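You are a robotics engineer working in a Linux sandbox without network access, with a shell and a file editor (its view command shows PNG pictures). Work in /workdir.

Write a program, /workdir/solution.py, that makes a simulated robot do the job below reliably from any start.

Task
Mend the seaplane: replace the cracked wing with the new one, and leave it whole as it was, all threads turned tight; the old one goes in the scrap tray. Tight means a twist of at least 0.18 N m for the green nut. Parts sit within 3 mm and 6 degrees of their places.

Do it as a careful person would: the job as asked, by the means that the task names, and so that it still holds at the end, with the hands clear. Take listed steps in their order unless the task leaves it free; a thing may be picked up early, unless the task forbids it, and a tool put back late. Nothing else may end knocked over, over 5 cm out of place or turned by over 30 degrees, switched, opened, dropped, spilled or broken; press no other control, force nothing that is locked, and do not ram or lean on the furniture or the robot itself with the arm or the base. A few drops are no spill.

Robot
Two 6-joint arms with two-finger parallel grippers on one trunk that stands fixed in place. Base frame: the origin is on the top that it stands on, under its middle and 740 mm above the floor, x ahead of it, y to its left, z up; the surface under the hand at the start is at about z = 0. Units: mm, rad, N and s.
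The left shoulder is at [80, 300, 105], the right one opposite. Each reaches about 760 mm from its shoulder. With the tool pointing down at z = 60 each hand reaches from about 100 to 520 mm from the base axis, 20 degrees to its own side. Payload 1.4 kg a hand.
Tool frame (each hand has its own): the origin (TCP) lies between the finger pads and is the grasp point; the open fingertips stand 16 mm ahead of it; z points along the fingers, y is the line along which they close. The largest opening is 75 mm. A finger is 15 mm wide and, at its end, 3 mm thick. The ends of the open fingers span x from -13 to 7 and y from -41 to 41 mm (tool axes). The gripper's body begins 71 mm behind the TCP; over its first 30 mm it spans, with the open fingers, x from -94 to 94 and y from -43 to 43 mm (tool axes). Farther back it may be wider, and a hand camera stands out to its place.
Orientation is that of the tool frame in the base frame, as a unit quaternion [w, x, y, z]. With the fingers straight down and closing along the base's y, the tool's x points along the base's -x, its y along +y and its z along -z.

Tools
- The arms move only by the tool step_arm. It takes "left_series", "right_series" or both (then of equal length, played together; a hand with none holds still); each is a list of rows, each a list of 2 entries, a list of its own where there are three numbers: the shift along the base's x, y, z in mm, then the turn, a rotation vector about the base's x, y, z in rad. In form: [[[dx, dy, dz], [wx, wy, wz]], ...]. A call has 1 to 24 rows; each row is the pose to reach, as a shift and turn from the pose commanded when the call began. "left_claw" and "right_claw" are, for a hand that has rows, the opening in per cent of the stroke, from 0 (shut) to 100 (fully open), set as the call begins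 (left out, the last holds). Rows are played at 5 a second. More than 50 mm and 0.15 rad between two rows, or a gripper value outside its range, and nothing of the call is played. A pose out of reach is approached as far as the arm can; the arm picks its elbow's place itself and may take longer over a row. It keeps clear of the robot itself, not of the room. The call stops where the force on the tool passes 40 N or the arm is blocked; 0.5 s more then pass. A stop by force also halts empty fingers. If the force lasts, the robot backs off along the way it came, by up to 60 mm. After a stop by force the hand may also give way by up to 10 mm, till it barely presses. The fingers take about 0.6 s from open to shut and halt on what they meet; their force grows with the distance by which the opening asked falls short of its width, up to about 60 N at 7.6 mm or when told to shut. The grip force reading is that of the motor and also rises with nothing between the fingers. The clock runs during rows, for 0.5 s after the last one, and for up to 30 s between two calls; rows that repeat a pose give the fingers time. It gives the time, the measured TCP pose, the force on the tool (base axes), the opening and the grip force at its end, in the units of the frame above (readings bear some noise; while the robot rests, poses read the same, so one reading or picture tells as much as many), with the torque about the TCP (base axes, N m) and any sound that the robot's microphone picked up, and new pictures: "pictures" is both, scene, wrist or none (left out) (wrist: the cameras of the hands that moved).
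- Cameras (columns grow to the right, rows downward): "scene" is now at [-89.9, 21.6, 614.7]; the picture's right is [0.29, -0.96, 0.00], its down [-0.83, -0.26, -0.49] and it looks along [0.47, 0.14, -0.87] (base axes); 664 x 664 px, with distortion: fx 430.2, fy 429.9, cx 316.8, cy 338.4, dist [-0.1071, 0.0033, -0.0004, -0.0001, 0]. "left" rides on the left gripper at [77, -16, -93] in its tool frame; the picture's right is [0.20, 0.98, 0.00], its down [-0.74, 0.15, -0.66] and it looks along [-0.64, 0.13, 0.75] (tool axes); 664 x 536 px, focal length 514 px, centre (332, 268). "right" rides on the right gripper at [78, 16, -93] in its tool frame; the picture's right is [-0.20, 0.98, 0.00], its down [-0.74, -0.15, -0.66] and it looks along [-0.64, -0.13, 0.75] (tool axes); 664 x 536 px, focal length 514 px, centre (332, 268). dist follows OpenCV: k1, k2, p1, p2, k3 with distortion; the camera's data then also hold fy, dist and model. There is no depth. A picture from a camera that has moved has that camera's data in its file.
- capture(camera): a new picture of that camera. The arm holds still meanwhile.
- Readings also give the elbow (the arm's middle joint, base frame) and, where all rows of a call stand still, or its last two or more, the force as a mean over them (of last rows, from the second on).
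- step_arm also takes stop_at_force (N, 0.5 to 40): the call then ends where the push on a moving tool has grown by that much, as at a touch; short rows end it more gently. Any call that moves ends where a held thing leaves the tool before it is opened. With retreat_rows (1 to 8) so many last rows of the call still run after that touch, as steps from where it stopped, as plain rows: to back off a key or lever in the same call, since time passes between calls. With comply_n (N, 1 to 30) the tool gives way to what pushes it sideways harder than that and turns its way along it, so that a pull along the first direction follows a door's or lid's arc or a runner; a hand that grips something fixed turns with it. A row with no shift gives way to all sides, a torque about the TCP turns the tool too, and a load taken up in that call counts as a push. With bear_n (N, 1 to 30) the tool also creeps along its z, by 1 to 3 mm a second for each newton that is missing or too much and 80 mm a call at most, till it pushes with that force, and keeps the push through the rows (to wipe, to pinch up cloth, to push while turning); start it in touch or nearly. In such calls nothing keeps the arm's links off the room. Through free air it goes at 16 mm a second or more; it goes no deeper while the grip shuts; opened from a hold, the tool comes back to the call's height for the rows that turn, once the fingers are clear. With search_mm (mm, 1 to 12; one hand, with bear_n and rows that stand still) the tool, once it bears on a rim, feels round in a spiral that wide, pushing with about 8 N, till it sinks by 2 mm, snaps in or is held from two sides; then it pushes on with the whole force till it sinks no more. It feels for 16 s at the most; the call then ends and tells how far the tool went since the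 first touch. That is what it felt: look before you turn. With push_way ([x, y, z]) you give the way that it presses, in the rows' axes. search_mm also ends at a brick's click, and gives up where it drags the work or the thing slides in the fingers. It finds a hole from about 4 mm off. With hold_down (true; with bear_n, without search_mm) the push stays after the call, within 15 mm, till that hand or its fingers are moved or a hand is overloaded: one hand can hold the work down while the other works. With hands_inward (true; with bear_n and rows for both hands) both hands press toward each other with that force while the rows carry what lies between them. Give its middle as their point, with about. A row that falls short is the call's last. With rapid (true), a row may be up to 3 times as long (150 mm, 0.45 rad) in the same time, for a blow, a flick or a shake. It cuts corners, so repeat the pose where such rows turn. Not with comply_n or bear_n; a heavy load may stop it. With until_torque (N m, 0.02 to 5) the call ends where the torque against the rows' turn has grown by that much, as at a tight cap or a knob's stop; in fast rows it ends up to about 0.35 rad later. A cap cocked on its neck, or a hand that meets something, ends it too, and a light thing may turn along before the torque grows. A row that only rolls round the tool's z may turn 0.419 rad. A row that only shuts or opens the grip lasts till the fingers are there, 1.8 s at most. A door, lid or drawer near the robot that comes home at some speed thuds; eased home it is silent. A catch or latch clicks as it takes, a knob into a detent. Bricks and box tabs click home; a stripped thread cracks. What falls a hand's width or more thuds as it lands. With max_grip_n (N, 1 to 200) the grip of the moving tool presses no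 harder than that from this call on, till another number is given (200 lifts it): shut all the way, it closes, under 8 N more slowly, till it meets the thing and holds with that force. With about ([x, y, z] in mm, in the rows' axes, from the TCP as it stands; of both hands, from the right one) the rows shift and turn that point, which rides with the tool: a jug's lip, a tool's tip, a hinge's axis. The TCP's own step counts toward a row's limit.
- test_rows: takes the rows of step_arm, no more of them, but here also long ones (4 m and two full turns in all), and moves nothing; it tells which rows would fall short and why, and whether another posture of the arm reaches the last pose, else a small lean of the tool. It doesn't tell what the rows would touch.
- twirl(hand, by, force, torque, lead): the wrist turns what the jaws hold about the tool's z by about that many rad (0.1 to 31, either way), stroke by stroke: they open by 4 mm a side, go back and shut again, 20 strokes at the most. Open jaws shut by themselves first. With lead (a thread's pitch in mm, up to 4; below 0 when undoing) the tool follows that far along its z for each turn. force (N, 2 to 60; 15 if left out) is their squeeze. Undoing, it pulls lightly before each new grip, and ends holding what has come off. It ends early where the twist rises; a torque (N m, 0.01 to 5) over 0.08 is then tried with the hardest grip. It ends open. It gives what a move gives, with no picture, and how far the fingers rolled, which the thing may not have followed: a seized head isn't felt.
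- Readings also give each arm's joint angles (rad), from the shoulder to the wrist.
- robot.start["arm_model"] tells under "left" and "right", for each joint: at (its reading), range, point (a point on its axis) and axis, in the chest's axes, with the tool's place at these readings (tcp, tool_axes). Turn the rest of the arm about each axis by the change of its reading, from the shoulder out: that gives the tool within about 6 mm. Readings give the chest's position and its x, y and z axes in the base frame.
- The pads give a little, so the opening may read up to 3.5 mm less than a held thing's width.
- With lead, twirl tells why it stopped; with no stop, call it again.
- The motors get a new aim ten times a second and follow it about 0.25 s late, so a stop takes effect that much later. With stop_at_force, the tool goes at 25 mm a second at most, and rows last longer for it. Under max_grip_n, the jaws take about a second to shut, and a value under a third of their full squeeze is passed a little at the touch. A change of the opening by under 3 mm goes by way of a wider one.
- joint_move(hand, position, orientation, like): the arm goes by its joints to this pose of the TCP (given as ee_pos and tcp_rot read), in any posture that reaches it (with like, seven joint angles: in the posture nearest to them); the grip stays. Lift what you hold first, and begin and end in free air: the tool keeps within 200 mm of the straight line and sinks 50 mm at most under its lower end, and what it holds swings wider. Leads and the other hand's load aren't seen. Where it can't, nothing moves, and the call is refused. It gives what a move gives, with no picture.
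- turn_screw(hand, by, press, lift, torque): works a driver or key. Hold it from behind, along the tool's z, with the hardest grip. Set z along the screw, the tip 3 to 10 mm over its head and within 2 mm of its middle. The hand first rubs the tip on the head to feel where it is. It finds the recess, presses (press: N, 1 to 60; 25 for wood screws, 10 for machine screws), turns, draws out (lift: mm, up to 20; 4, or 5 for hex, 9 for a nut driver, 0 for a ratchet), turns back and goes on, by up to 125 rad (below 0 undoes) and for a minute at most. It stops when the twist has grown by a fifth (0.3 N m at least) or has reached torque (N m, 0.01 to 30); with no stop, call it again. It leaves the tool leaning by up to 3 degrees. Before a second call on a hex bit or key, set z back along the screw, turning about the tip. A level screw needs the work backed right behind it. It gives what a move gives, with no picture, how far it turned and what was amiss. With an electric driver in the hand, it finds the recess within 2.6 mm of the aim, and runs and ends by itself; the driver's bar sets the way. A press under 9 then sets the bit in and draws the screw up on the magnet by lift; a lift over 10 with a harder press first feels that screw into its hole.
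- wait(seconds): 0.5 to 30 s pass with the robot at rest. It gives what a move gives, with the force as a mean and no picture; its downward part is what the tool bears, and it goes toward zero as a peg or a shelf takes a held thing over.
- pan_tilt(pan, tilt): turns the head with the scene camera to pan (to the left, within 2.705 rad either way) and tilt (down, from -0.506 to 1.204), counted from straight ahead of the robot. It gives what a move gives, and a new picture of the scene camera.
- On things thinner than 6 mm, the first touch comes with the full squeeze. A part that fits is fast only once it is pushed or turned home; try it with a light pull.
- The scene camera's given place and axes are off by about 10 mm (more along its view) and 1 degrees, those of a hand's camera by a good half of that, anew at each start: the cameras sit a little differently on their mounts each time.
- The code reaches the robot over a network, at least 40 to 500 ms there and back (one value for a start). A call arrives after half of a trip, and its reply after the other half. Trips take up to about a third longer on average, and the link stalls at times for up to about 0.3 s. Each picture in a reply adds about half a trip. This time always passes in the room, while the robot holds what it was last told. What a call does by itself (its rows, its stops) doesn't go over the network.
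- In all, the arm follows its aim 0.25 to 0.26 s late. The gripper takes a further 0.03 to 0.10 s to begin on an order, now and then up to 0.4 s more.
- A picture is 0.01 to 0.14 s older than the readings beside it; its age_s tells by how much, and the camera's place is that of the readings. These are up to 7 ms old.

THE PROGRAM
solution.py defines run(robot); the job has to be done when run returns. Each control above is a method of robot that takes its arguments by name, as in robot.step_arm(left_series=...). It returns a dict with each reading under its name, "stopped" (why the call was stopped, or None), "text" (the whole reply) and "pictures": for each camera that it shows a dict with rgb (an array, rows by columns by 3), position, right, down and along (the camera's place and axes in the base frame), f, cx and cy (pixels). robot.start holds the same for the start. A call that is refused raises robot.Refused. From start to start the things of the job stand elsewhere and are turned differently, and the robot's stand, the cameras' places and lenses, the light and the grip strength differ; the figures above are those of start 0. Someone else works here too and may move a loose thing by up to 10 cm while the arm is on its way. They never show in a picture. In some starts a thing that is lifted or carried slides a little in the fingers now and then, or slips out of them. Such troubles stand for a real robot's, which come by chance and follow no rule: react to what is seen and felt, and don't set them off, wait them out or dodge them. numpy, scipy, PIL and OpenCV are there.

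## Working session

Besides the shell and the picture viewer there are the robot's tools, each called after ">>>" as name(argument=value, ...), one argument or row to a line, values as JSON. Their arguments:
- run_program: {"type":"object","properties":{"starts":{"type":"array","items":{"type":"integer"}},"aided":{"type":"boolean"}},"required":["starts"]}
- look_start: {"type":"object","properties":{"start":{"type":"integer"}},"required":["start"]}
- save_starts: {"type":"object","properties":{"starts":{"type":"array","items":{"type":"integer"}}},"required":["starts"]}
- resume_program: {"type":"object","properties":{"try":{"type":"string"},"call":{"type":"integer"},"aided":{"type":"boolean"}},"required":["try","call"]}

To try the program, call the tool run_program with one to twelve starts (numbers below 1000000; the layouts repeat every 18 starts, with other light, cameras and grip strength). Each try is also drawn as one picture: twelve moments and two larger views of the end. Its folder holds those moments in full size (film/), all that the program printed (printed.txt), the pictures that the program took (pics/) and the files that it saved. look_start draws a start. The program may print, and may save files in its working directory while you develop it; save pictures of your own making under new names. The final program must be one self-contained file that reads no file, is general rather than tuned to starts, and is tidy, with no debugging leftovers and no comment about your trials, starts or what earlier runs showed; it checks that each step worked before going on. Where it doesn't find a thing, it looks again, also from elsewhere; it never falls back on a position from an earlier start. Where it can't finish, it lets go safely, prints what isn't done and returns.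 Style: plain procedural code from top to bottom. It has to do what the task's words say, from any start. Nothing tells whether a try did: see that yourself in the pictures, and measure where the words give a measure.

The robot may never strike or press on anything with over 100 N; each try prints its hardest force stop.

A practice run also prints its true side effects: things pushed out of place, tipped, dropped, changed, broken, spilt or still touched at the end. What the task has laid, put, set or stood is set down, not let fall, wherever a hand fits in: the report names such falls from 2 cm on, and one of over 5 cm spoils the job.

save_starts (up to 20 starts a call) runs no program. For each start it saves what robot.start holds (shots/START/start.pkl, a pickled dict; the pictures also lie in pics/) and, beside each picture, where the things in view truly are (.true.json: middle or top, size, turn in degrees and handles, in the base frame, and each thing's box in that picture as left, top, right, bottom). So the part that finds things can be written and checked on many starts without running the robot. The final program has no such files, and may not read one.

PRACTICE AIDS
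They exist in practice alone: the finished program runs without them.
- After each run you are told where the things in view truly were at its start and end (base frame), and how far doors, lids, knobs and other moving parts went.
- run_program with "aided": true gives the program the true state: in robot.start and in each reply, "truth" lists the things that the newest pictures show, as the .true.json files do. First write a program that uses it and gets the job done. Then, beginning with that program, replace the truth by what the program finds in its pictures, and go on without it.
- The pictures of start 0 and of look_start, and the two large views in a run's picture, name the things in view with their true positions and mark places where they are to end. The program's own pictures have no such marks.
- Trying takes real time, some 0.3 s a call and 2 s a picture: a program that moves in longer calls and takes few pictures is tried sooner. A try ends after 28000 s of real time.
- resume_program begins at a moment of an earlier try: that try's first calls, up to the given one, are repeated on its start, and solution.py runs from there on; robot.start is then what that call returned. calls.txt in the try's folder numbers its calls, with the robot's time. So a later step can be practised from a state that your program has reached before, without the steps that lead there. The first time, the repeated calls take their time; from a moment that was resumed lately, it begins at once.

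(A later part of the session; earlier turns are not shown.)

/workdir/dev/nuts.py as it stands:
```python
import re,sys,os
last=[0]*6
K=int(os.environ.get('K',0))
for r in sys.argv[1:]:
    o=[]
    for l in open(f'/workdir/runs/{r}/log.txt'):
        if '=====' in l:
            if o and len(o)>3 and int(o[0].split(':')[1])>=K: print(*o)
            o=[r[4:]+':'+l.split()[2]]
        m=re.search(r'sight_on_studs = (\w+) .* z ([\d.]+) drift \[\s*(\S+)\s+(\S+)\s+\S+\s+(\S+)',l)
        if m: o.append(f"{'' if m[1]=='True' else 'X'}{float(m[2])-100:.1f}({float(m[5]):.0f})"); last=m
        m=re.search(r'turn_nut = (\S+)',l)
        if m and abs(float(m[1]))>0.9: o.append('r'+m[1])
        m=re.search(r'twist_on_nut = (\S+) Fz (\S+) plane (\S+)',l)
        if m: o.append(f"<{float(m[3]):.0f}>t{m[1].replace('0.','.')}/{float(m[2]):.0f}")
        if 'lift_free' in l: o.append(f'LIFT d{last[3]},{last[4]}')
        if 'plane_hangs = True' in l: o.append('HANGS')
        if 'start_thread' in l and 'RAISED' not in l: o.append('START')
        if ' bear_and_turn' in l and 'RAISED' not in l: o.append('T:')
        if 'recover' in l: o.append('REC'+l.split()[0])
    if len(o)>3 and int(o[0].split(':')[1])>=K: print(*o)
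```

```bash
cd /workdir && cat src/60_carry.py
```

```text
# ---------------------------------------------------------------- taking and putting parts

def tip_pose(lean, z):
    """The tool with its fingertips' lowest corner at the height z, leaning about the line they close along."""
    return frame(ry(-lean) @ DOWN, (0, 0, z + 5.5 * abs(np.sin(lean)))) @ at(z=-16)


def tip_height(name):
    """How deep the fingertips reach, in the part's frame."""
    return -4.5 if name in NUTS else -2.5


def fallen(name):
    return tilt_of(job.pose[name]) > 55 * DEG


def lying_frame(name):
    """For a part that has fallen over: a frame in it with z upward and y along its holes, and its half height."""
    upward, shape = unit(job.pose[name][2, :3] * [1, 1, 0]), SHAPES[name]
    return frame(np.c_[np.cross([0, 0, 1], upward), [0, 0, 1], upward]), (shape['points'] @ upward + shape['bevel']).max()


def grips(name):
    """The ways to hold a part, as (cost, hand, tool pose in the part's frame), the best first."""
    offsets = [0] if name in NUTS else [0, -12, 12] if name == 'cabin' else [0, -18, 18, -55, 55, -85, 85]
    base, tips, yaws = at(), tip_height(name), np.arange(0, 6.28, symmetry(name)) + 90 * DEG * (name in NUTS)
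    if fallen(name):
        base, half = lying_frame(name)
        tips, yaws = half - 11, (0, np.pi)
    ways = [(abs(lean) + 0.6 * abs(x), hand, base @ at(x, 0, 0, yaw) @ tip_pose(lean * DEG, tips))
            for x, lean, yaw, hand in product(offsets, range(-36, 37, 6), yaws, HANDS)]
    return sorted(ways, key=lambda way: way[0])


def gape(name):
    return THICKNESS[name] + (25 if name in NUTS else 17)


def way_out(pose, name):
    """How far a part at this pose must rise to be free."""
    local = inv(job.pose['body']) @ pose
    if np.hypot(local[0, 3], local[1, 3]) < 40 and local[2, 3] > 70:
        return STUD_TOP + height_of(name) + 9 - local[2, 3]
    return 45.0


def strain(hand, name, pose, hold):
    """The cost of gripping a part at a pose and lifting it; infinite where the hand can't."""
    T = pose @ hold
    top = up(T, way_out(pose, name) + 3)
    free = min(spare(hand, T), spare(hand, top)) / DEG
    if free < -1 or min(spare(hand, T), spare(hand, raised(hand, top, 0))) < 2.5 * DEG:
        return np.inf
    if clearance(T, *hand_points(gape(name)), [name]) < -1:
        return np.inf
    inward = -SIDE[hand] * motor_angles(hand, T)[0] / DEG
    return 3 * max(0.0, 9 - free) + 0.5 * max(0.0, inward - 60) + 0.03 * np.linalg.norm(T[:3, 3] - foot(hand))


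def choose_grip(name, goals, ways):
    """The best of the ways, as (hand, hold), to bring a part from where it is to one of some poses, or None."""
    best, least = None, np.inf
    for cost, hand, hold in ways:
        total = cost + strain(hand, name, job.pose[name], hold) if cost < least else np.inf
        if total < least:
            total += min((strain(hand, name, goal, hold) for goal in goals), default=0)
            if total < least:
                best, least = (hand, hold), total
    return best


def free_spots(name):
    """Poses on bare table where a part may lie, clear of the work on the plane; the nearest first."""
    corners = shape_points(SHAPES[name])
    corners = corners[corners[:, 2] < 0][::2]
    grid = np.array(list(product(np.arange(110, 560, 20), np.arange(-540, 550, 20), [height_of(name)])))
    spots = []
    for yaw in np.arange(0, 360, 30) * DEG:
        points = grid[:, None] + corners @ rz(yaw).T
        x, y = np.clip((points[..., :2] - [AREA[0], AREA[2]]) / CELL, 0, np.array(job.room.shape[::-1]) - 1).T.astype(int)
        local = apply(inv(job.pose['body']), points)
        free = (job.room[y, x].min(0) > 18) & (np.hypot(local[..., 0], local[..., 1]).min(1) > 135)
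        spots += [at(*place, yaw) for place in grid[free]]
    return sorted(spots, key=lambda spot: np.linalg.norm(spot[:2, 3] - job.pose['body'][:2, 3]))


def choose_spot(hand, name, hold, takers=()):
    """A free spot near the plane where this hand can lay a part down, and one of the takers can grip it."""
    points, need = hand_points(OPEN)
    best, least = None, np.inf
    for spot in free_spots(name):
        cost, T = 0.1 * np.linalg.norm(spot[:2, 3] - job.pose['body'][:2, 3]), spot @ hold
        if cost > least:
            break
        if spare(hand, up(T, 60)) < 8 * DEG or np.linalg.norm(T[:2, 3] - foot(hand)[:2]) < 190:
            continue
        local = apply(inv(job.pose['body']) @ T, points)
        room = distance(apply(spot, shape_points(SHAPES[name])), [name]).min()
        if room < 18 or (np.hypot(local[:, 0], local[:, 1]) < 160)[local[:, 2] < 160].any():
            continue
        swing, *_, wrist = motor_angles(hand, T) / DEG
        cost += (2 * max(0.0, 36 - room) + 0.05 * abs(wrist - job.arm[hand].angles[5] / DEG)
                 + 0.5 * max(0.0, -SIDE[hand] * swing - 45) + 0.5 * max(0.0, abs(spot[1, 3]) - 470)
                 + 60 * sum(gap(spot, shunned)[0] < 80 for shunned in job.shunned))
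        if cost < least:
            cost += strain(hand, name, spot, hold) + 2 * max(0.0, 30 - clearance(up(T, 130), points, need, [name]))
        if cost < least:
            cost += min((strain(taker, name, spot, way) for _, taker, way in takers), default=0)
        if cost < least:
            best, least = spot, cost
    if best is None:
        raise Stuck(f'there is no free spot for the {name}')
    return best


def look_at(hand, name, doubt):
    """Note from a new picture where a part is; gives how far off its noted pose was."""
    before, view = job.pose[name], hand_view(hand)
    if not (follow_plane(view, doubt) if name in job.on_plane else sight_part(view, name, doubt)):
        raise Lost(name)
    far, angle = gap(before, job.pose[name])
    off = far + 40 * (tilt_of(inv(before) @ job.pose[name]) if name in NUTS else angle)
    if off > 16 and name not in job.on_plane:
        raise Lost(name)
    return off


def close_on(hand, name, force=40):
    """Shut the jaws; tells whether they hold the part squarely."""
    arm = job.arm[hand]
    set_jaws(hand, 0, touching=True, max_grip_n=force)
    arm.grip = inv(where(hand)) @ job.pose[name]
    arm.grip[1, 3] = 0
    arm.span = 2 * height_of(name) if fallen(name) else THICKNESS[name]
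    return -4.0 < arm.width - arm.span < 1.5


def release(hand, width, strained=False):
    """Open the fingers, after easing off if the arm was pressing or pulling."""
    job.arm[hand].load = None
    if strained:
        glide(hand, where(hand), 4.0, touching=True)
    set_jaws(hand, width)


def let_go(hand, name, rise):
    """Open the jaws and lift the hand; a finger that lies under the part is drawn out first."""
    arm = job.arm[hand]
    arm.load = None
    if abs(where(hand)[2, 1]) > 0.5:
        set_jaws(hand, arm.width + 7)
        glide(hand, where(hand) @ at(z=-30), 4.0)
    else:
        set_jaws(hand, gape(name))
    back_off(hand, rise)


def grasp(name, goals, ways):
    """Grip a part so that it can be brought to one of the goals. Gives the hand, or None if no grip will do."""
    for _ in range(5):
        choice = choose_grip(name, goals(), ways)
        if choice is None:
            return None
        hand, hold = choice
        high = STUD_TOP + 12 - job.pose[name][2, 3] - tip_height(name) if name in job.on_plane else 50
        travel(hand, raised(hand, job.pose[name] @ hold, high), gape(name), look=True)
        if look_at(hand, name, 7) > 12:
            continue
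        glide(hand, up(job.pose[name] @ hold, height_of(name) - tip_height(name) + 5), 10.0, look=True)
        if look_at(hand, name, 3) < 4:
            T = job.pose[name] @ hold
            glide(hand, T, 4.0)
            settle(hand, T, 1.0, 3)
            if gap(where(hand), T)[0] < 3 and close_on(hand, name):
                return hand
            set_jaws(hand, gape(name))
        back_off(hand, high)
    raise Stuck(f'the {name} could not be gripped')


def take(name, goals, ways):
    """Grip a part for one of the goals and lift it free. Gives the hand, or None if no grip will do."""
    for _ in range(4):
        hand = grasp(name, goals, ways)
        if hand is None or lift_free(hand, name, way_out(job.pose[name], name)):
            return hand
        let_go(hand, name, 40)
    raise Stuck(f'the {name} does not come free')


def plane_hangs(hand):
    """Whether a new picture shows the plane drawn up from the table."""
    plane = sight_plane(hand_view(hand), 5, 0.03)
    return plane is not None and (tilt_of(plane.pose) > 1.5 * DEG or plane.pose[2, 3] > 3)


def lift_free(hand, name, rise):
    """Lift a gripped part straight up; if it sticks to something, set it back. Tells whether the part is free."""
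    arm, pose, on_plane = job.arm[hand], job.pose[name], job.on_plane
    start, arm.load = pose @ inv(arm.grip), name
    job.on_plane = [part for part in on_plane if part != name]
    for height in np.linspace(9, rise, 1 + int(np.ceil((rise - 9) / (18 if name in on_plane else 50)))):
        glide(hand, raised(hand, start, height), 4.0 if name in on_plane else 8.0, touching=True)
        if where(hand)[2, 3] < start[2, 3] + height - 5.5:
            break
    else:
        if name not in NUTS or pose[2, 3] < SEATED - 3 or not plane_hangs(hand):
            return True
    glide(hand, start, 3.0, touching=True)
    arm.load, job.pose[name], job.on_plane = None, pose, on_plane
    return False


def check_grip(hand, view):
    """Note from a picture how the part sits in the fingers now."""
    arm = job.arm[hand]
    name, hiding = arm.load, others([arm.load])
    for doubt in (3, 12):
        yaw = 0.02 if name not in NUTS else 0.04
        axes = np.abs(inv(arm.grip)[:3, 1])
        spread = np.r_[doubt - (doubt - 0.7) * axes, yaw + doubt * 0.012 * axes]
        found = fit(view, [(SHAPES[name], at())], job.pose[name], spread, hiding,
                    reach_for(view, job.pose[name][:3, 3], doubt))
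        if found.share > 0.55:
            job.pose[name], arm.grip = found.pose, inv(where(hand)) @ found.pose
            return True
    return False


def lower(hand, goal, heights):
    """Bring the held part down over its goal through these heights; tells whether nothing blocked it."""
    grip = job.arm[hand].grip
    T = goal @ inv(grip)
    for height in heights:
        drop = aimed(hand)[2, 3] - T[2, 3] - height
        stopped = glide(hand, raised(hand, T, height), max(2.0, drop / 4), touching=True)
        if stopped or (where(hand) @ grip)[2, 3] - goal[2, 3] - max(height, 0) > 4.0:
            return False
    return True


def lay_down(hand, spot, posture=at()):
    """Set the held part down in this posture at a level spot and let go; tells whether it lies there."""
    arm, goal = job.arm[hand], spot @ posture
    name = arm.load
    travel(hand, up(goal, 45) @ inv(arm.grip), look=True)
    check_grip(hand, hand_view(hand))
    if not lower(hand, goal, (30, 18, 6, -2)) and (where(hand) @ arm.grip)[2, 3] > goal[2, 3] + 5:
        back_off(hand, 45)
        return False
    job.pose[name] = spot
    let_go(hand, name, 35)
    look_at(hand, name, 4)
    return True


def line_up(hand, place, gap_below):
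    """Hold the part just over the studs' tips, in line with them; gives its goal, or None."""
    arm = job.arm[hand]
    name = arm.load
    high = STUD_TOP + height_of(name) - place[2, 3]
    travel(hand, raised(hand, job.pose['body'] @ place @ inv(arm.grip), high + gap_below + 3), look=True)
    for _ in range(5):
        view = hand_view(hand)
        before = job.pose['body'] @ place @ inv(arm.grip)
        if not (check_grip(hand, view) and follow_plane(view)):
            return None
        T = job.pose['body'] @ place @ inv(arm.grip)
        far, angle = gap(before, T)
        if spare(hand, T) < 0 or spare(hand, raised(hand, T, high + gap_below)) < 0:
            return None
        if far > 10:
            travel(hand, raised(hand, T, high + gap_below + 3))
        else:
            settle(hand, raised(hand, T, high + gap_below), 0.8, 4)
        if far < 1.5 and angle < 2 * DEG:
            return job.pose['body'] @ place
    return None


def slide_on(hand, place):
    """Lower the held part over the two studs and let go; tells whether it went down."""
    arm = job.arm[hand]
    name = arm.load
    high = STUD_TOP + height_of(name) - place[2, 3]
    for aside in ((0, 0), (0, 0), (1.5, 0), (-1.5, 0), (0, 1.5), (0, -1.5)):
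        goal = line_up(hand, place, 6)
        if goal is None:
            continue
        heights = [high + 3.5, high + 1, high - 2, high - 6, *np.arange(high - 13, 5, -13), 2, -2]
        if lower(hand, goal @ at(*aside), heights):
            job.pose[name] = goal
            job.on_plane.append(name)
            let_go(hand, name, 30)
            return True
        glide(hand, raised(hand, goal @ inv(arm.grip), high + 9), 5.0)
    return False


def recover(name):
    """Lift the hands clear, and find the plane and a lost part again."""
    for hand, arm in job.arm.items():
        if not arm.parked:
            release(hand, max(arm.width, gape(name)))
            back_off(hand, 40)
    last = job.pose.pop(name) if name in job.pose and name not in job.on_plane else job.pose.get(name)
    near_studs = last is None or np.linalg.norm(last[:2, 3] - job.pose['body'][:2, 3]) < 70
    refind_plane(name)
    if name in job.on_plane:
        job.on_plane.remove(name)
        del job.pose[name]
    if not (near_studs and find_on_studs(name)):
        locate(name, [] if last is None else [last])
        if last is not None:
            job.pose[name] = nearest_turn(name, job.pose[name], last)
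        x, y, z = (inv(job.pose['body'] @ PLACES[name]) @ job.pose[name])[:3, 3]
        if name in NUTS and np.hypot(x, y) < 4 and z > -3:
            job.pose[name] = job.pose['body'] @ seat(name)
            job.on_plane.append(name)


def keep_trying(name, done, attempt):
    """Repeat an attempt on a part until its aim is reached; a part that is lost or has fallen over is seen to."""
    lost, stuck = name not in job.pose, False
    for _ in range(9):
        try:
            if lost:
                recover(name)
            lost = False
            if done():
                return
            if fallen(name):
                put_aside(take_for(name, list, grips(name)))
            else:
                attempt()
        except Lost:
            lost = True
        except Stuck:
            if stuck or any(arm.load for arm in job.arm.values()):
                raise
            lost = stuck = True
    if lost or not done():
        raise Stuck(f'the work on the {name} did not succeed')


def tipping_posture(name):
    """The pose, relative to lying flat, in which a fallen part is set on an edge so that it tips upright."""
    (lie, half), roll, height = lying_frame(name), 55 * DEG, height_of(name)
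    yaw = -yaw_of(frame(rx(90 * DEG)) @ inv(lie))
    return at(z=half * np.cos(roll) + height * np.sin(roll) - height, yaw=yaw) @ frame(rx(roll)) @ inv(lie)


def put_aside(hand, takers=()):
    """Lay the held part flat on a free spot of the table."""
    arm = job.arm[hand]
    name = arm.load
    posture = tipping_posture(name) if abs(arm.grip[1, 2]) > 0.7 else at()
    for _ in range(3):
        note_bare_table(scene_view(0.6 * SIDE[hand]))
        spot = choose_spot(hand, name, posture @ inv(arm.grip), takers)
        if lay_down(hand, spot, posture):
            return
        job.shunned.append(spot)
    raise Stuck(f'the {name} could not be laid down')


def lies_free(name):
    """Whether a part lies flat on the table, clear of the plane and of the tray."""
    pose = job.pose[name]
    return (name not in job.on_plane and tilt_of(pose) < 8 * DEG and pose[2, 3] < height_of(name) + 7
            and np.linalg.norm(pose[:2, 3] - job.pose['body'][:2, 3]) > 135 and not in_tray(name))


def take_off(name):
    """Take a part off the plane and lay it on the table."""
    def attempt():
        if name in NUTS and name in job.on_plane:
            put_aside(unscrew(name))
        else:
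            put_aside(take_for(name, list, grips(name)))

    keep_trying(name, lambda: lies_free(name), attempt)


def take_for(name, goals, ways):
    """Take a part in one of these ways for one of the goals, first laying it elsewhere if need be."""
    hand = take(name, goals, ways)
    if hand is None:
        hand = take(name, list, grips(name))
        if hand is not None:
            put_aside(hand, [(cost, taker, hold) for cost, taker, hold in ways
                             if min((strain(taker, name, goal, hold) for goal in goals()), default=0) < np.inf][:12])
            hand = take(name, goals, ways)
    if hand is None:
        raise Stuck(f'the {name} is out of reach')
    return hand


def easiest(hand, goals):
    arm = job.arm[hand]
    return min(goals, key=lambda goal: strain(hand, arm.load, goal, inv(arm.grip)))


def in_tray(name):
    x, y, z = np.abs(apply(inv(job.pose['tray']) @ job.pose[name], shape_points(SHAPES[name]))).max(0)
    return x < 160 and y < 55 and z < 12 + 2 * height_of(name)


def scrap(name):
    """Lay a part in the tray."""
    def goals():
        return [job.pose['tray'] @ at(0, 0, 4 + height_of(name), yaw) for yaw in (0, np.pi)]

    def attempt():
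        hand = take_for(name, goals, grips(name))
        if not lay_down(hand, easiest(hand, goals())):
            put_aside(hand)
        find_tray()

    find_tray()
    keep_trying(name, lambda: in_tray(name), attempt)


def put_on(name):
    """Bring a part to its place on the studs."""
    def goals():
        return [job.pose['body'] @ PLACES[name] @ at(yaw=yaw) for yaw in (0, np.pi)[:1 + (name == 'new wing')]]

    def attempt():
        hand = take_for(name, goals, grips(name))
        if not slide_on(hand, inv(job.pose['body']) @ easiest(hand, goals())):
            put_aside(hand)
        elif not sight_on_studs(hand_view(hand), name):
            raise Lost(name)

    keep_trying(name, lambda: name in job.on_plane, attempt)
```

```bash
cd /workdir && cat src/70_nuts.py src/80_run.py; cat dev/hook.py; cat build.sh
```

```text
# ---------------------------------------------------------------- the nuts

PITCH = 2.0
PRESS = 13.0  # N; borne down on so hard, the plane turns on the table only at well over the twist asked
TIGHT = 0.25  # N m; the least reading that counts as tight, over the 0.18 asked because the reading is rough
UTMOST = 0.55  # N m; the reading at which to stop even though the plane stands fast


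def nut_hold(nut, yaw, lean):
    """The tool on a nut, turned to this yaw about it."""
    return at(*nut[:3, 3], yaw) @ tip_pose(lean, tip_height(NUTS[0]))


def roll_range(hand, nut, lean):
    """The least and greatest yaw of the longest turn that the arm can make about a nut."""
    yaws = np.arctan2(*(nut[:3, 3] - foot(hand))[1::-1]) + np.arange(-130, 131, 4) * DEG
    best, first = (yaws[0], yaws[0]), None
    for yaw in yaws:
        if spare(hand, nut_hold(nut, yaw, lean)) < 3 * DEG:
            first = None
        else:
            first = yaw if first is None else first
            best = max(best, (first, yaw), key=np.ptp)
    return best


def choose_turner(name):
    """The hand and lean that make the longest strokes on a nut at the top of its stud."""
    nut = level(job.pose['body'] @ PLACES[name], FREE + 2)

    def worth(choice):
        hand, lean = choice
        stroke = 60 * min(3, (np.ptp(roll_range(hand, nut, lean)) / DEG - 4) // 60)
        if np.ptp(roll_range(hand, up(nut, 8), lean)) < 70 * DEG:
            return -np.inf
        return stroke - 4.5 * abs(lean) / DEG - 0.1 * np.linalg.norm(nut[:3, 3] - foot(hand))

    return max(((hand, lean * DEG) for hand in HANDS for lean in (0, 4, 8, 12, 16, 20, 25)), key=worth)


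def next_stroke(hand, nut, lean, way):
    """The yaw at which to grip a nut's flats for a turn this way, and how far the arm can then turn."""
    low, high = roll_range(hand, up(nut, 1), lean)
    begin, end = (low, high) if way > 0 else (high, low)
    yaw = begin + way * (way * (yaw_of(nut) + 30 * DEG - begin) % (60 * DEG))
    return yaw, way * (end - yaw)


def roll_path(hand, name, goal, angle, step=0.14):
    """Motor angles that turn the tool about a nut's axis by this angle, so that it ends at the goal."""
    def turned(T, by):
        axis = at(*apply(T @ inv(goal), job.pose[name][:3, 3]))
        return axis @ at(yaw=by) @ inv(axis) @ T

    start, unturned = aimed(hand), turned(goal, -angle)
    return [motor_angles(hand, turned(blend(start, unturned, share), angle * share))
            for share in np.linspace(0, 1, int(abs(angle) / step) + 2)[1:]]


def look_at_nut(hand, name):
    if not sight_on_studs(hand_view(hand), name):
        raise Lost(name)


def reach_nut(hand, name, lean, way):
    """Bring the open fingers down round a nut that is on its stud."""
    for _ in range(4):
        before = job.pose[name]
        T = nut_hold(before, next_stroke(hand, before, lean, way)[0], lean)
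        travel(hand, raised(hand, T, FREE + 22 - before[2, 3]), gape(name), look=True)
        look_at_nut(hand, name)
        if gap(before, job.pose[name])[0] < 8:
            if not glide(hand, frame(T[:3, :3], T[:3, 3] + job.pose[name][:3, 3] - before[:3, 3]), 6.0):
                return
            back_off(hand, 26)
    raise Lost(name)


def grip_nut(hand, name, lean, way, force=25):
    """Turn the open fingers back round a nut and shut them on its flats; gives how far they can turn it."""
    def roll_back(look):
        yaw, ahead = next_stroke(hand, job.pose[name], lean, way)
        T = nut_hold(job.pose[name], yaw, lean)
        angle = motor_angles(hand, T)[5] - job.arm[hand].aim[5]
        angle += wrap(yaw_of(T) - yaw_of(aimed(hand)) - angle)
        if look or abs(angle) > 5 * DEG:
            path = roll_path(hand, name, T, angle, 0.25)
            play_rows(hand, path + path[-1:] * 2, gape(name), look=look, rapid=True)
        return T, ahead

    for _ in range(3):
        roll_back(True)
        look_at_nut(hand, name)
        T, ahead = roll_back(False)
        settle(hand, T, 1.0, 3)
        if close_on(hand, name, force):
            return ahead
        set_jaws(hand, gape(name))
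    raise Lost(name)


def turn_nut(hand, name, angle, press=0.0):
    """Turn the gripped nut along its thread, and meanwhile draw the plane back toward where it stood."""
    nut = job.pose[name]
    homeward = (job.home @ PLACES[name])[:2, 3] - nut[:2, 3]
    homeward *= min(1.0, 4.0 / max(np.linalg.norm(homeward), 0.1)) * abs(angle) / np.pi * (not press)
    z = np.clip(nut[2, 3] + PITCH * angle / (2 * np.pi), SEATED, FREE)
    job.pose[name] = at(*(nut[:2, 3] + homeward), z, yaw_of(nut) + angle)
    T = up(job.pose[name] @ inv(job.arm[hand].grip), -press)
    play_rows(hand, roll_path(hand, name, T, angle), touching=True)


def unscrew(name):
    """Turn a nut off its stud; gives the hand that then holds it."""
    hand, lean = choose_turner(name)
    reach_nut(hand, name, lean, 1)
    for _ in range(45):
        ahead = grip_nut(hand, name, lean, 1)
        left = (FREE - job.pose[name][2, 3]) / PITCH * 2 * np.pi
        turn_nut(hand, name, min(ahead, np.pi, max(left, 0) + 120 * DEG))
        if job.pose[name][2, 3] > FREE - 1.1 and lift_free(hand, name, 9):
            back_off(hand, 12)
            return hand
        release(hand, gape(name))
    raise Stuck(f'the {name} does not come off')


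def start_thread(name):
    """Fetch a nut, set it on its stud and turn it until the thread holds it. Gives the hand and its lean."""
    hand, lean = choose_turner(name)
    arm, hold = job.arm[hand], at(yaw=90 * DEG) @ tip_pose(lean, tip_height(name))
    take_for(name, list, [(0, hand, at(yaw=k * 60 * DEG) @ hold) for k in range(6)])
    for aside in ((0, 0), (0, 0), (1, 0), (-1, 0), (0, 1), (0, -1)):
        top = level(job.pose['body'] @ PLACES[name], FREE)
        yaw = roll_range(hand, up(top, 9), lean)[1] - 6 * DEG
        place = inv(job.pose['body']) @ level(nut_hold(top, yaw, lean) @ arm.grip, FREE)
        place[:2, 3] = PLACES[name][:2, 3] + aside
        goal = line_up(hand, place, 4)
        if goal is None:
            continue
        lower(hand, goal, (-3,))
        job.pose[name] = goal
        turn_nut(hand, name, -min(np.pi, yaw - roll_range(hand, top, lean)[0]), press=3)
        T = where(hand)
        glide(hand, up(T, 5), 2.0, touching=True)
        if where(hand)[2, 3] < T[2, 3] + 2.5:
            job.on_plane.append(name)
            release(hand, gape(name), strained=True)
            return hand, lean
        back_off(hand, 10)
    put_aside(hand)
    raise Lost(name)


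def twist_on_nut(hand):
    """The twist that the fingers put on the nut, by two reckonings of which the lesser counts (N m)."""
    force, moment = np.array(job.now[hand + '_force']), job.now[hand + '_moment'][2]
    return min(moment, moment + np.cross(where(hand)[:3, 0] * WRIST_TO_TCP[0] / 1000, force)[2])


def bear_and_turn(hand, name, lean):
    """Bear down on a nut and make one stroke in small steps; tells whether it has become tight."""
    arm, step = job.arm[hand], 9 * DEG
    ahead = grip_nut(hand, name, lean, -1, force=200)
    nut, yaws, twists, tight = job.pose[name], [], [], False
    play_rows(hand, [pressing(hand, nut @ inv(arm.grip), PRESS * k / 4) for k in (1, 2, 3)], touching=True)
    for turned in np.arange(0, ahead, step):
        play_rows(hand, [pressing(hand, nut @ at(yaw=-turned) @ inv(arm.grip), PRESS)], touching=True, look=True)
        twists.append(twist_on_nut(hand))
        height = max(SEATED, nut[2, 3] - PITCH * turned / (2 * np.pi))
        job.pose[name] = held = level(where(hand) @ arm.grip, height)
        seen = follow_plane(hand_view(hand), 7, 0.01, [name])
        job.pose[name] = held
        yaws.append(yaw_of(job.pose['body']))
        dragged = wrap(yaws[-3:][0] - yaws[-1])
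        tight = (dragged > 5 * DEG and max(twists[-2:]) > TIGHT) or min(twists[-2:]) > UTMOST
        if tight or not seen or dragged > 1.4 * step:
            break
    release(hand, gape(name), strained=True)
    return tight


def screw_on(name):
    """Bring a nut onto its stud, if it is not there, and turn it down until it all but touches the wing."""
    def is_down():
        return name in job.on_plane and job.pose[name][2, 3] < SEATED + 0.8

    def attempt():
        if name in job.on_plane:
            hand, lean = choose_turner(name)
            reach_nut(hand, name, lean, -1)
        else:
            hand, lean = start_thread(name)
        for strokes in range(45):
            if is_down():
                break
            if strokes > 2 and job.pose[name][2, 3] > FREE - 1.0:
                put_aside(unscrew(name))
                return
            ahead = grip_nut(hand, name, lean, -1)
            left = (job.pose[name][2, 3] - SEATED - 0.5) / PITCH * 2 * np.pi
            turn_nut(hand, name, -np.clip(left, 0, min(ahead, np.pi)))
            release(hand, gape(name))
        back_off(hand, 30)

    keep_trying(name, is_down, attempt)


def straighten():
    """Turn the plane back by its top wing, so that after the tightening it stands as it stood."""
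    name = 'yellow wing'

    def goals():
        return [job.home @ at(yaw=10 * DEG) @ seat(name)]

    def is_straight():
        far, angle = gap(job.pose[name], goals()[0])
        return far < 25 and angle < 13 * DEG

    def attempt():
        hand = grasp(name, goals, grips(name))
        if hand is None:
            raise Stuck(f'the {name} is out of reach')
        glide(hand, goals()[0] @ inv(job.arm[hand].grip), 4.0, touching=True)
        put_plane(where(hand) @ job.arm[hand].grip @ inv(job.pose[name]) @ job.pose['body'])
        release(hand, gape(name), strained=True)
        back_off(hand, 35)
        look_at(hand, name, 7)

    try:
        keep_trying(name, is_straight, attempt)
    except Stuck:
        keep_trying(name, lambda: name in job.on_plane, lambda: put_on(name))


def tighten(name):
    """Turn a nut home until it is tight, and note how it then stands."""
    def attempt():
        screw_on(name)
        hand, lean = choose_turner(name)
        reach_nut(hand, name, lean, -1)
        tight = any(bear_and_turn(hand, name, lean) for _ in range(5))
        back_off(hand, 30)
        look_at_nut(hand, name)
        if tight and job.pose[name][2, 3] < SEATED + 0.8:
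            job.tight[name] = yaw_of(seat(name))

    keep_trying(name, lambda: name in job.tight, attempt)


def check_nuts():
    """Look whether each nut still stands as it did when it was tight, and if not tighten it again."""
    for name in NUTS:
        if not find_on_studs(name) or wrap(yaw_of(seat(name)) - job.tight[name], symmetry(name)) > 5 * DEG:
            del job.tight[name]
            tighten(name)


# ---------------------------------------------------------------- the job

def begin(robot):
    job.robot, job.scene_mount = robot, at()
    job.arm = {hand: SimpleNamespace(offsets=np.zeros(6), stand=at(), angles=np.zeros(6), ahead=np.zeros(6), width=OPEN,
                                     mount=usual_mount(hand), mount_by_fingers=usual_mount(hand),
                                     parked=True, load=None, grip=None, span=None) for hand in HANDS}
    job.pose, job.tight = {'robot': at()}, {}
    job.on_plane = [name for name in PLACES if name != 'new wing']
    job.bare, job.shunned = np.uint8(0), []
    take_in(dict(robot.start, pictures={}))
    for arm in job.arm.values():
        arm.aim = arm.angles


def take_apart(name):
    """Take a part off. One that falls where no hand gets at it is left until the wings are out of the way."""
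    try:
        take_off(name)
    except Stuck:
        if name in job.on_plane or any(arm.load for arm in job.arm.values()):
            raise


def gather():
    for name in NUTS + ('yellow wing', 'cabin'):
        take_off(name)


def set_down_here(hand):
    """Lower the held part until it rests on something, and let go."""
    name = job.arm[hand].load
    pose = where(hand) @ job.arm[hand].grip
    height = apply(pose, shape_points(SHAPES[name]))[:, 2].min()
    lower(hand, up(pose, -height), [*np.arange(height - 6, 0, -6), -2])
    let_go(hand, name, 40)


def leave_safely():
    """Put down whatever is held and take the hands out of the way."""
    for hand, arm in job.arm.items():
        for way in (put_aside, set_down_here):
            with suppress(Stuck, Lost):
                if arm.load:
                    way(hand)
        with suppress(Stuck, Lost):
            if not arm.parked:
                release(hand, arm.width + 20, strained=True)
                back_off(hand, 40)
                park(hand)


STEPS = [('find the things', survey),
         ('take off the first nut', take_apart, 'first nut'),
         ('take off the second nut', take_apart, 'second nut'),
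         ('take off the yellow wing', take_apart, 'yellow wing'),
         ('take off the cabin', take_apart, 'cabin'),
         ('lay the cracked wing in the scrap tray', scrap, 'cracked wing'),
         ('have all parts at hand', gather),
         ('put on the new wing', put_on, 'new wing'),
         ('put on the cabin', put_on, 'cabin'),
         ('put on the yellow wing', put_on, 'yellow wing'),
         ('screw on the first nut', screw_on, 'first nut'),
         ('screw on the second nut', screw_on, 'second nut'),
         ('set the seaplane straight', straighten),
         ('tighten the first nut', tighten, 'first nut'),
         ('tighten the second nut', tighten, 'second nut'),
         ('check the nuts', check_nuts),
         ('fold the arms away', park_both)]


def run(robot):
    begin(robot)
    for k, (_, step, *what) in enumerate(STEPS):
        try:
            step(*what)
        except Exception as trouble:
            print(f'Stopped: {trouble}. Not done: ' + '; '.join(words for words, *_ in STEPS[k:]) + '.')
            leave_safely()
            return
    print('The seaplane is mended: the new wing is on, both nuts are tight, the cracked wing is in the tray.')


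# ---- dev hook
import pickle, time, traceback, os, json
np.set_printoptions(precision=1, suppress=True, linewidth=250)
LOGF = open('log.txt', 'w'); CALLS = []; DRAW = [True]; DEPTH = [0]; LAST = {}; BASE = [0]
def log(*a): print(f'[{BASE[0] + len(CALLS)}]' + ' ' * DEPTH[0], *a, file=LOGF, flush=True)
def D6(T): return untwist(T) * [1, 1, 1, 57.3, 57.3, 57.3]
def P4(T): return np.r_[T[:3, 3], yaw_of(T) / DEG, tilt_of(T) / DEG]
def short(a):
    if isinstance(a, np.ndarray) and a.shape == (4, 4): return str(P4(a))
    if isinstance(a, (float, np.floating)): return f'{a:.2f}'
    if isinstance(a, (tuple, list)): return '(' + ','.join(short(b) for b in a[:8]) + ')'
    if isinstance(a, dict) or callable(a) or isinstance(a, SimpleNamespace): return '.'
    return str(a)
_order = order
def order(tool, **how):
    r = _order(tool, **how)
    CALLS.append((tool, how, {k: v for k, v in r.items() if k != 'pictures'}))
    extra = [l for l in r['text'].split('\n') if not l.startswith(('left_', 'right_', 'chest', 'head', 'time_s', 'truth', 'left joints', 'right joints')) and l.strip() and 'picture' not in l]
    if r.get('stopped') or extra: log('!!', tool, r.get('stopped'), '|', ' '.join(extra)[:300])
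    if r.get('pictures') and 'truth' in r:
        now = {}
        for t in r['truth']:
            if 'centre' in t and t['name'] != 'seaplane leaflet': now.setdefault(t['name'], []).append(tuple(int(v) for v in (*t['centre'], t['yaw'], t['tilt'])))
        ch = {k[:10]: v for k, v in now.items() if LAST.get(k) != v}; LAST.update(now)
        if ch: log('TRUTH', ch)
    return r
_fit = fit; NF = [0]; FITS = []
def named(things): return [(next(k for k, v in {**SHAPES, **FINGERS}.items() if v is s), X) for s, X in things]
def draw_fit(view, group, pose, others=()):
    im = (view['rgb'][:, :, ::-1] * 255).astype(np.uint8).copy(); cam = inv(view['pose'])
    things = [(s, cam @ pose @ X) for s, X in group] + [(s, cam @ X) for s, X in others] + view['fingers']
    for s, X in group:
        _, px, n, paints = outline(view, s, cam @ pose @ X, things)
        if len(px):
            q, ok = find_edges(view, px, n, paints, 3); ok &= np.abs(((q - px) * n).sum(1)) < 1.3
            for u, g in zip(px, ok): cv2.circle(im, tuple((u * 16).astype(int)), 20, (255, 255, 0) if g else (255, 0, 255), -1, cv2.LINE_AA, 4)
    return im
def fit(view, group, guess, spread, others=(), reach=12, play=None):
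    f = _fit(view, group, guess, spread, others, reach, play); NF[0] += 1
    log(f'fit#{NF[0]} n{len(group)} r{int(reach)} {f.count}={f.share:.2f} d', D6(inv(guess) @ f.pose))
    FITS.append(dict(n=NF[0], call=len(CALLS) - 1, pose=view['pose'], fingers=named(view['fingers']), group=named(group), guess=guess, spread=spread, others=named(others), reach=reach, play=play, result=f.pose, share=f.share))
    if DRAW[0]: cv2.imwrite(f'f{NF[0]:03d}.jpg', draw_fit(view, [(s, X) for (s, _), X in zip(group, f.places)], f.pose, others), [1, 80])
    return f
def hand_state(h):
    n = job.now; return f"{h[0]} {P4(where(h))} F{np.array(n[h + '_force'])} Mz {n[h + '_moment'][2]:.2f} w{n[h + '_grip_width']}"
def traced(name, after=None):
    f = globals()[name]
    def g(*a, **k):
        if not after: log(name, *[short(b) for b in a])
        DEPTH[0] += 1
        try: r = f(*a, **k)
        except Exception as e: DEPTH[0] -= 1; log(name, 'RAISED', repr(e)); raise
        DEPTH[0] -= 1
        if after: log(name, '=', short(r), after(*a))
        return r
    globals()[name] = g
def _err(h, goal, *a): return f"{hand_state(h)} err{np.r_[where(h)[:3, 3] - goal[:3, 3], gap(where(h), goal)[1] / DEG]} spare {spare(h, goal) / DEG:.0f}"
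for n in 'grasp bear_and_turn straighten take lay_down line_up slide_on recover locate put_aside reach_nut unscrew start_thread lift_free lower refind_plane take_for'.split():
    if n in globals(): traced(n)
def _rows(h, path, *a): return f"n{len(path)} " + _err(h, true_pose(h, path[-1]))
traced('play_rows', _rows)
for n in 'choose_grip choose_spot choose_turner look_at sight_part plane_hangs find_on_studs check_grip find_furniture'.split(): traced(n, lambda *a: '')
traced('twist_on_nut', lambda h: f"Fz {job.now[h + '_force'][2]} plane {yaw_of(inv(job.home) @ job.pose['body']) / DEG:.1f}")
traced('close_on', lambda h, *a: hand_state(h)); traced('sight_on_studs', lambda v, n: n in job.pose and f"AT {P4(inv(job.pose['body']) @ job.pose[n])} z {job.pose[n][2, 3]:.2f} drift {P4(inv(job.home) @ job.pose['body'])}")
def checkpoint(name):
    pickle.dump(({k: v for k, v in vars(job).items() if k not in ('robot', 'now')}, BASE[0] + len(CALLS)), open(f'job{name}.pkl', 'wb'))
def restore(robot, path):
    d, BASE[0] = pickle.load(open('/workdir/runs/' + path, 'rb')); vars(job).update(d); job.robot = robot; take_in(dict(robot.start, pictures={}))
RESUME = None; STOP = 99
def run(robot):
    t0 = time.time(); first = 0
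    try:
        if RESUME: restore(robot, f'{RESUME[0]}/job{RESUME[1]}.pkl'); first = RESUME[1]
        else: begin(robot)
        for k, (_, step, *what) in list(enumerate(STEPS))[first:STOP]:
            checkpoint(k); log('=====', k, step.__name__, *what, 'sim', job.now['time_s'], 'real', round(time.time() - t0)); DRAW[0] = k > 0
            step(*what)
            if k == 0: log('SURVEY', {n: P4(p) for n, p in job.pose.items() if n in ('body', 'tray', 'leaflet', 'new wing')})
    except Exception: checkpoint('X'); log(traceback.format_exc()); print('EXC', traceback.format_exc().split('\n')[-2]); leave_safely()
    finally:
        log('END real', round(time.time() - t0), 'cpu', round(time.process_time()), 'sim', job.now['time_s']); pickle.dump(CALLS, open('calls.pkl', 'wb')); pickle.dump(FITS, open('fits.pkl', 'wb'))
#!/bin/bash
# usage: build.sh [dev files...]
cd /workdir; cat src/*.py > solution.py; for f in "$@"; do cat dev/$f.py >> solution.py; done; python3 -m py_compile solution.py && wc -l solution.py
```

```bash
cd /workdir && cat dev/lg.sh dev/ed.py dev/lib.py && K=12 python3 dev/nuts.py 023_start6 023_start9 023_start10 023_start11 023_start13 023_start14 | cut -c1-900
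```

```text
#!/bin/bash
# lg.sh RUN from to [grep -v pattern]
awk -v a=$2 -v b=$3 '{n=substr($1,2,length($1)-2)+0; if($1 ~ /^\[[0-9]+\]$/ && n>=a && n<=b) print}' /workdir/runs/$1/log.txt | grep -v "${4:-zzzz}" | sed -E 's/ +/ /g; s/\[ /[/g; s/play_rows = False/mv/; s/ sd \[.*//; s/\(\(0.00.*//' | cut -c1-${W:-170}
import re
def sub(path, old, new, count=1):
    path='/workdir/'+path; s=open(path).read(); assert old in s, (path, old[:60]); open(path,'w').write(s.replace(old,new) if count==0 else s.replace(old,new,count))
def fn(path, name, new):
    path='/workdir/'+path; s=open(path).read()
    i=s.index('\ndef '+name+'(')+1; j=re.search(r'\n\n\n(?=\S)|\n*\Z', s[i:]).start()+i
    open(path,'w').write(s[:i]+new.strip('\n')+s[j:] if new.strip() else s[:i]+s[j:].lstrip('\n'))
H,SH,V,A,S,C,N,R=['src/%s.py'%n for n in '10_head 20_shapes 30_vision 40_arm 50_see 60_carry 70_nuts 80_run'.split()]
import glob,pickle,json,time,sys
exec(''.join(open(f).read() for f in sorted(glob.glob('/workdir/src/*.py'))))
np.set_printoptions(precision=2,suppress=True,linewidth=190)
def D6(T): return untwist(T)*[1,1,1,57.3,57.3,57.3]
def fresh():
    job.scene_mount, job.leeway = at(), 30
    job.arm = {hand: SimpleNamespace(offsets=np.zeros(6), play=0.0, angles=np.zeros(6), width=OPEN, stand=at(), mount=usual_mount(hand), mount_by_fingers=usual_mount(hand), load=None, grip=None) for hand in HANDS}
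    job.pose = {'robot': at()}
start6:13 36.6(7) T: 36.6(7) <7>t.09/14 <7>t-.10/9 <7>t-.11/8 <7>t-.05/9 <7>t.06/11 <7>t.13/12 <7>t.11/11 <7>t.20/9 <7>t.23/12 <7>t.27/12 <7>t.24/10 <6>t.31/12 <6>t.42/13 <6>t.36/12 <2>t.39/13 36.0(0)
start6:14 36.4(-0) T: 36.4(-0) <-0>t-.18/10 <-0>t-.05/10 <-0>t.03/13 <-0>t.04/10 <-0>t.05/12 <0>t-.02/10 <0>t.01/9 <0>t.04/13 <0>t.04/14 <0>t.07/13 <0>t.06/10 <0>t.05/12 <0>t.11/10 <0>t.13/14 <-0>t.28/10 <0>t.44/12 <-2>t.47/12 36.0(-6)
start9:13 36.5(7) T: 36.5(7) <7>t.02/14 <7>t-.21/9 <7>t.03/9 <7>t-.09/8 <6>t-.04/10 <7>t.02/12 <6>t.01/11 <6>t.03/12 <6>t.04/15 <6>t.18/11 <6>t.36/9 <6>t.45/13 <6>t.60/13 35.9(1)
start9:14 36.4(0) T: 36.4(1) <1>t.00/14 <1>t.05/12 <0>t.01/12 <0>t-.01/8 <0>t.04/12 <0>t.05/11 <0>t.06/11 <1>t.05/8 <0>t.04/13 <0>t.16/12 <1>t.14/11 <1>t.08/13 <1>t-.01/16 <0>t.50/11 <0>t.52/11 <-4>t.55/10 36.0(-11)
start10:13 36.5(7) T: 36.4(7) <7>t-.01/14 <7>t-.09/11 <7>t-.08/9 <7>t.01/11 <7>t.04/9 <7>t.35/10 <7>t.42/13 <6>t.43/11 <2>t.47/8 36.1(-5)
start10:14 36.4(-5) T: 36.4(-5) <-5>t-.12/9 <-5>t-.17/9 <-5>t-.10/11 <-5>t-.09/9 <-5>t-.01/9 <-5>t-.06/8 <-5>t.16/12 <-5>t-.00/11 <-5>t.13/9 <-5>t.20/10 <-5>t.57/12 <-6>t.31/11 36.0(-10)
start11:13 36.5(-0) T: 36.5(-0) <-0>t-.03/13 <-1>t-.03/11 <-1>t.03/11 <-1>t-.07/8 <-1>t-.04/10 <-1>t-.01/10 <-1>t.01/10 <-1>t.14/10 <-1>t.08/10 <-1>t.34/8 <-1>t.36/10 <-1>t.45/11 <-3>t.53/11 36.0(-11)
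start11:14 36.8(-11) T: 36.9(-11) <-11>t-.06/15 <-11>t-.16/11 <-11>t.07/11 <-11>t.09/12 <-11>t.01/11 <-11>t-.11/8 <-11>t.08/11 <-11>t.07/9 <-11>t.03/9 <-11>t.09/12 <-11>t.07/13 <-11>t.09/11 <-11>t-.03/12 <-11>t.13/9 <-11>t.10/11 <-11>t.27/8 <-12>t.22/11 <-14>t.43/13 <-17>t.24/13 36.1(-23)
start13:13 36.4(7) T: 36.4(7) <7>t.02/16 <7>t.06/15 <7>t.00/10 <7>t.04/13 <7>t.09/11 <7>t.03/10 <7>t.04/14 <7>t.02/10 <7>t-.01/14 <7>t.04/13 <7>t.02/14 <7>t.13/9 <7>t.20/12 <7>t.28/12 <6>t.38/10 <3>t.40/12 35.9(-4)
start13:14 36.7(-3) T: 36.7(-3) <-3>t.02/14 <-3>t.03/13 <-3>t.07/15 <-4>t-.05/12 <-4>t.01/11 <-4>t.07/14 <-4>t.08/10 <-4>t.08/9 <-4>t.08/10 <-4>t.05/9 <-4>t.03/8 <-4>t.04/12 <-3>t.06/12 <-3>t.03/12 T: 36.1(-3) <-3>t-.01/14 <-4>t.01/12 <-4>t.07/11 <-4>t.08/16 <-3>t.12/16 <-4>t.19/15 <-4>t.07/13 <-4>t.14/13 <-4>t.37/12 <-6>t.44/12 35.9(-12)
start14:13 36.6(7) T: 36.6(7) <7>t-.02/15 <7>t-.04/10 <7>t-.10/10 <7>t-.00/10 <7>t-.03/11 <7>t.01/10 <7>t.00/13 <7>t.04/11 <7>t.04/13 <7>t.07/12 <7>t.03/11 <7>t.04/10 <7>t.06/12 <7>t.23/13 <7>t.27/13 <7>t.40/14 <7>t.53/12 <2>t.38/14 35.9(-7)
start14:14 36.5(-6) T: 36.5(-6) <-6>t-.05/13 <-6>t.04/12 <-6>t-.03/12 <-7>t.05/11 <-7>t-.04/10 <-7>t-.12/7 <-7>t.09/12 <-7>t.03/10 <-7>t-.01/12 <-7>t.02/10 <-7>t.05/12 <-7>t.09/10 <-7>t.25/11 <-7>t.05/13 <-7>t.37/12 <-8>t.48/10 36.0(-13)
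```

```bash
cd /workdir && for s in 4 5 6 9 10 11 13 14; do echo "== $s"; grep -E "RAISED|!!|recover|END" runs/023_start$s/log.txt | cut -c1-170 | head -14; done
```

```text
== 4
[268]   play_rows RAISED Lost('yellow wing')
[268]  lay_down RAISED Lost('yellow wing')
[268] put_aside RAISED Lost('yellow wing')
[268] recover yellow wing
[373] take_for RAISED Stuck('the yellow wing is out of reach')
[373] recover yellow wing
[379] take_for RAISED Stuck('the yellow wing is out of reach')
[383] END real 931 cpu 54 sim 767.9
== 5
[294]    !! step_arm None | right hand out of reach, approached as far as the arm can: row 13 (row 13: joint 4 at its end (1 is at the shoulder); short by 10.0 mm and 0.0
[566] END real 1234 cpu 61 sim 1312.2
== 6
[687] END real 1768 cpu 70 sim 1601.6
== 9
[730] END real 1513 cpu 62 sim 1380.6
== 10
[656] END real 1572 cpu 61 sim 1477.5
== 11
[629] END real 1508 cpu 56 sim 1356.2
== 13
[756] END real 1581 cpu 68 sim 1437.5
== 14
[696] END real 1659 cpu 67 sim 1614.0
```

```bash
cd /workdir && for s in 9 10 13; do echo "== $s"; grep -E "TRUTH.*(tray|scrap)|=====" runs/023_start$s/log.txt | sed -E "s/.*(^\[[0-9]+\]).*('scrap[^]]*\]).*/\1 \2/" | cut -c1-200 | head -22; done; W=200 dev/lg.sh 023_start5 378 384
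```

```text
== 9
[0] ===== 0 survey sim 0.0 real 0
[5] 'scrap tray': [(355, -270, 14, -90, 0)]
[25] ===== 1 take_apart first nut sim 81.5 real 150
[148] ===== 2 take_apart second nut sim 328.1 real 464
[276] ===== 3 take_apart yellow wing sim 566.3 real 728
[296] ===== 4 take_apart cabin sim 604.5 real 755
[315] ===== 5 scrap cracked wing sim 640.8 real 785
[335] 'scrap tray': [(355, -264, 14, -90, 0)]
[337] ===== 6 gather sim 683.2 real 821
[337] ===== 7 put_on new wing sim 683.2 real 821
[365] ===== 8 put_on cabin sim 723.0 real 857
[391] ===== 9 put_on yellow wing sim 763.6 real 891
[426] ===== 10 screw_on first nut sim 809.0 real 933
[545] ===== 11 screw_on second nut sim 1031.0 real 1133
[663] ===== 12 straighten sim 1258.3 real 1357
[676] ===== 13 tighten first nut sim 1281.7 real 1377
[698] ===== 14 tighten second nut sim 1313.6 real 1436
[725] ===== 15 check_nuts sim 1356.8 real 1500
[729] ===== 16 park_both sim 1376.0 real 1511
== 10
[0] ===== 0 survey sim 0.0 real 0
[5] 'scrap tray': [(355, -270, 14, -90, 0)]
[22] ===== 1 take_apart first nut sim 84.5 real 131
[125] ===== 2 take_apart second nut sim 326.8 real 462
[242] ===== 3 take_apart yellow wing sim 583.3 real 769
[260] ===== 4 take_apart cabin sim 626.0 real 802
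[279] ===== 5 scrap cracked wing sim 669.0 real 833
[299] 'scrap tray': [(355, -277, 14, -90, 0)]
[301] ===== 6 gather sim 719.4 real 870
[301] ===== 7 put_on new wing sim 719.4 real 870
[328] ===== 8 put_on cabin sim 765.8 real 902
[355] ===== 9 put_on yellow wing sim 818.0 real 940
[376] ===== 10 screw_on first nut sim 857.6 real 972
[485] ===== 11 screw_on second nut sim 1095.0 real 1186
[592] ===== 12 straighten sim 1331.0 real 1413
[604] ===== 13 tighten first nut sim 1358.5 real 1431
[625] ===== 14 tighten second nut sim 1395.5 real 1490
[650] ===== 15 check_nuts sim 1448.2 real 1557
[655] ===== 16 park_both sim 1472.0 real 1570
== 13
[0] ===== 0 survey sim 0.0 real 0
[5] 'scrap tray': [(355, -170, 14, -90, 0)]
[28] ===== 1 take_apart first nut sim 89.9 real 140
[155] ===== 2 take_apart second nut sim 344.8 real 494
[289] ===== 3 take_apart yellow wing sim 608.7 real 785
[308] ===== 4 take_apart cabin sim 641.7 real 812
[328] ===== 5 scrap cracked wing sim 677.6 real 838
[354] ===== 6 gather sim 729.0 real 873
[354] ===== 7 put_on new wing sim 729.0 real 873
[388] ===== 8 put_on cabin sim 776.4 real 907
[414] ===== 9 put_on yellow wing sim 815.4 real 936
[435] ===== 10 screw_on first nut sim 848.5 real 960
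[557] ===== 11 screw_on second nut sim 1086.5 real 1187
[676] ===== 12 straighten sim 1316.4 real 1396
[686] ===== 13 tighten first nut sim 1330.2 real 1407
[713] ===== 14 tighten second nut sim 1369.3 real 1477
[753] ===== 15 check_nuts sim 1428.3 real 1574
[755] ===== 16 park_both sim 1433.2 real 1578
[378] TRUTH {'new wing': [(384, 240, 50, -60, 0)]}
[378] mv n19 l [384. 245.5 62.6 119.5 24.1] F[-0.7 0.1 -0.8] Mz 0.01 w47.0 err[-2.4 -1.1 0.8 0.2] spare 40
[378] fit#169 n1 r28 127=0.86 d [0.1 0. -0. 0. 0. 0. ]
[378] check_grip = True 
[378] lower left [390. 240. 5. -60. 0.] (30,18,6,-2)
[379] mv n5 l [386.5 247.5 46.6 119.8 24. ] F[-0.5 0.4 -0.1] Mz 0.04 w47.0 err[0.2 0.8 -0.2 0.2] spare 43
[380] mv n5 l [386.3 247.6 35. 119.7 24. ] F[0. -0.7 -1.4] Mz -0.05 w47.0 err[-0.1 0.9 0.2 0.2] spare 46
[381] mv n5 l [387.1 247.6 23.4 119.7 24. ] F[-0.3 0.3 -0.8] Mz -0.03 w47.0 err[0.8 0.9 0.6 0.2] spare 49
[382] mv n5 l [386.7 247.7 18.7 119.8 24.1] F[0.4 1.6 3.7] Mz -0.05 w47.0 err[0.3 0.9 3.9 0.3] spare 50
[383] mv n3 l [388.6 247.4 19. 119.7 24.3] F[0.4 0.8 4. ] Mz -0.05 w65.4 err[2.2 0.7 4.2 0.7] spare 50
[384] mv n3 l [388.8 247.1 53.2 119.5 24.3] F[0.6 -0.3 -0.2] Mz 0.01 w65.4 err[0.2 -0.3 -0.8 0.2] spare 42
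```

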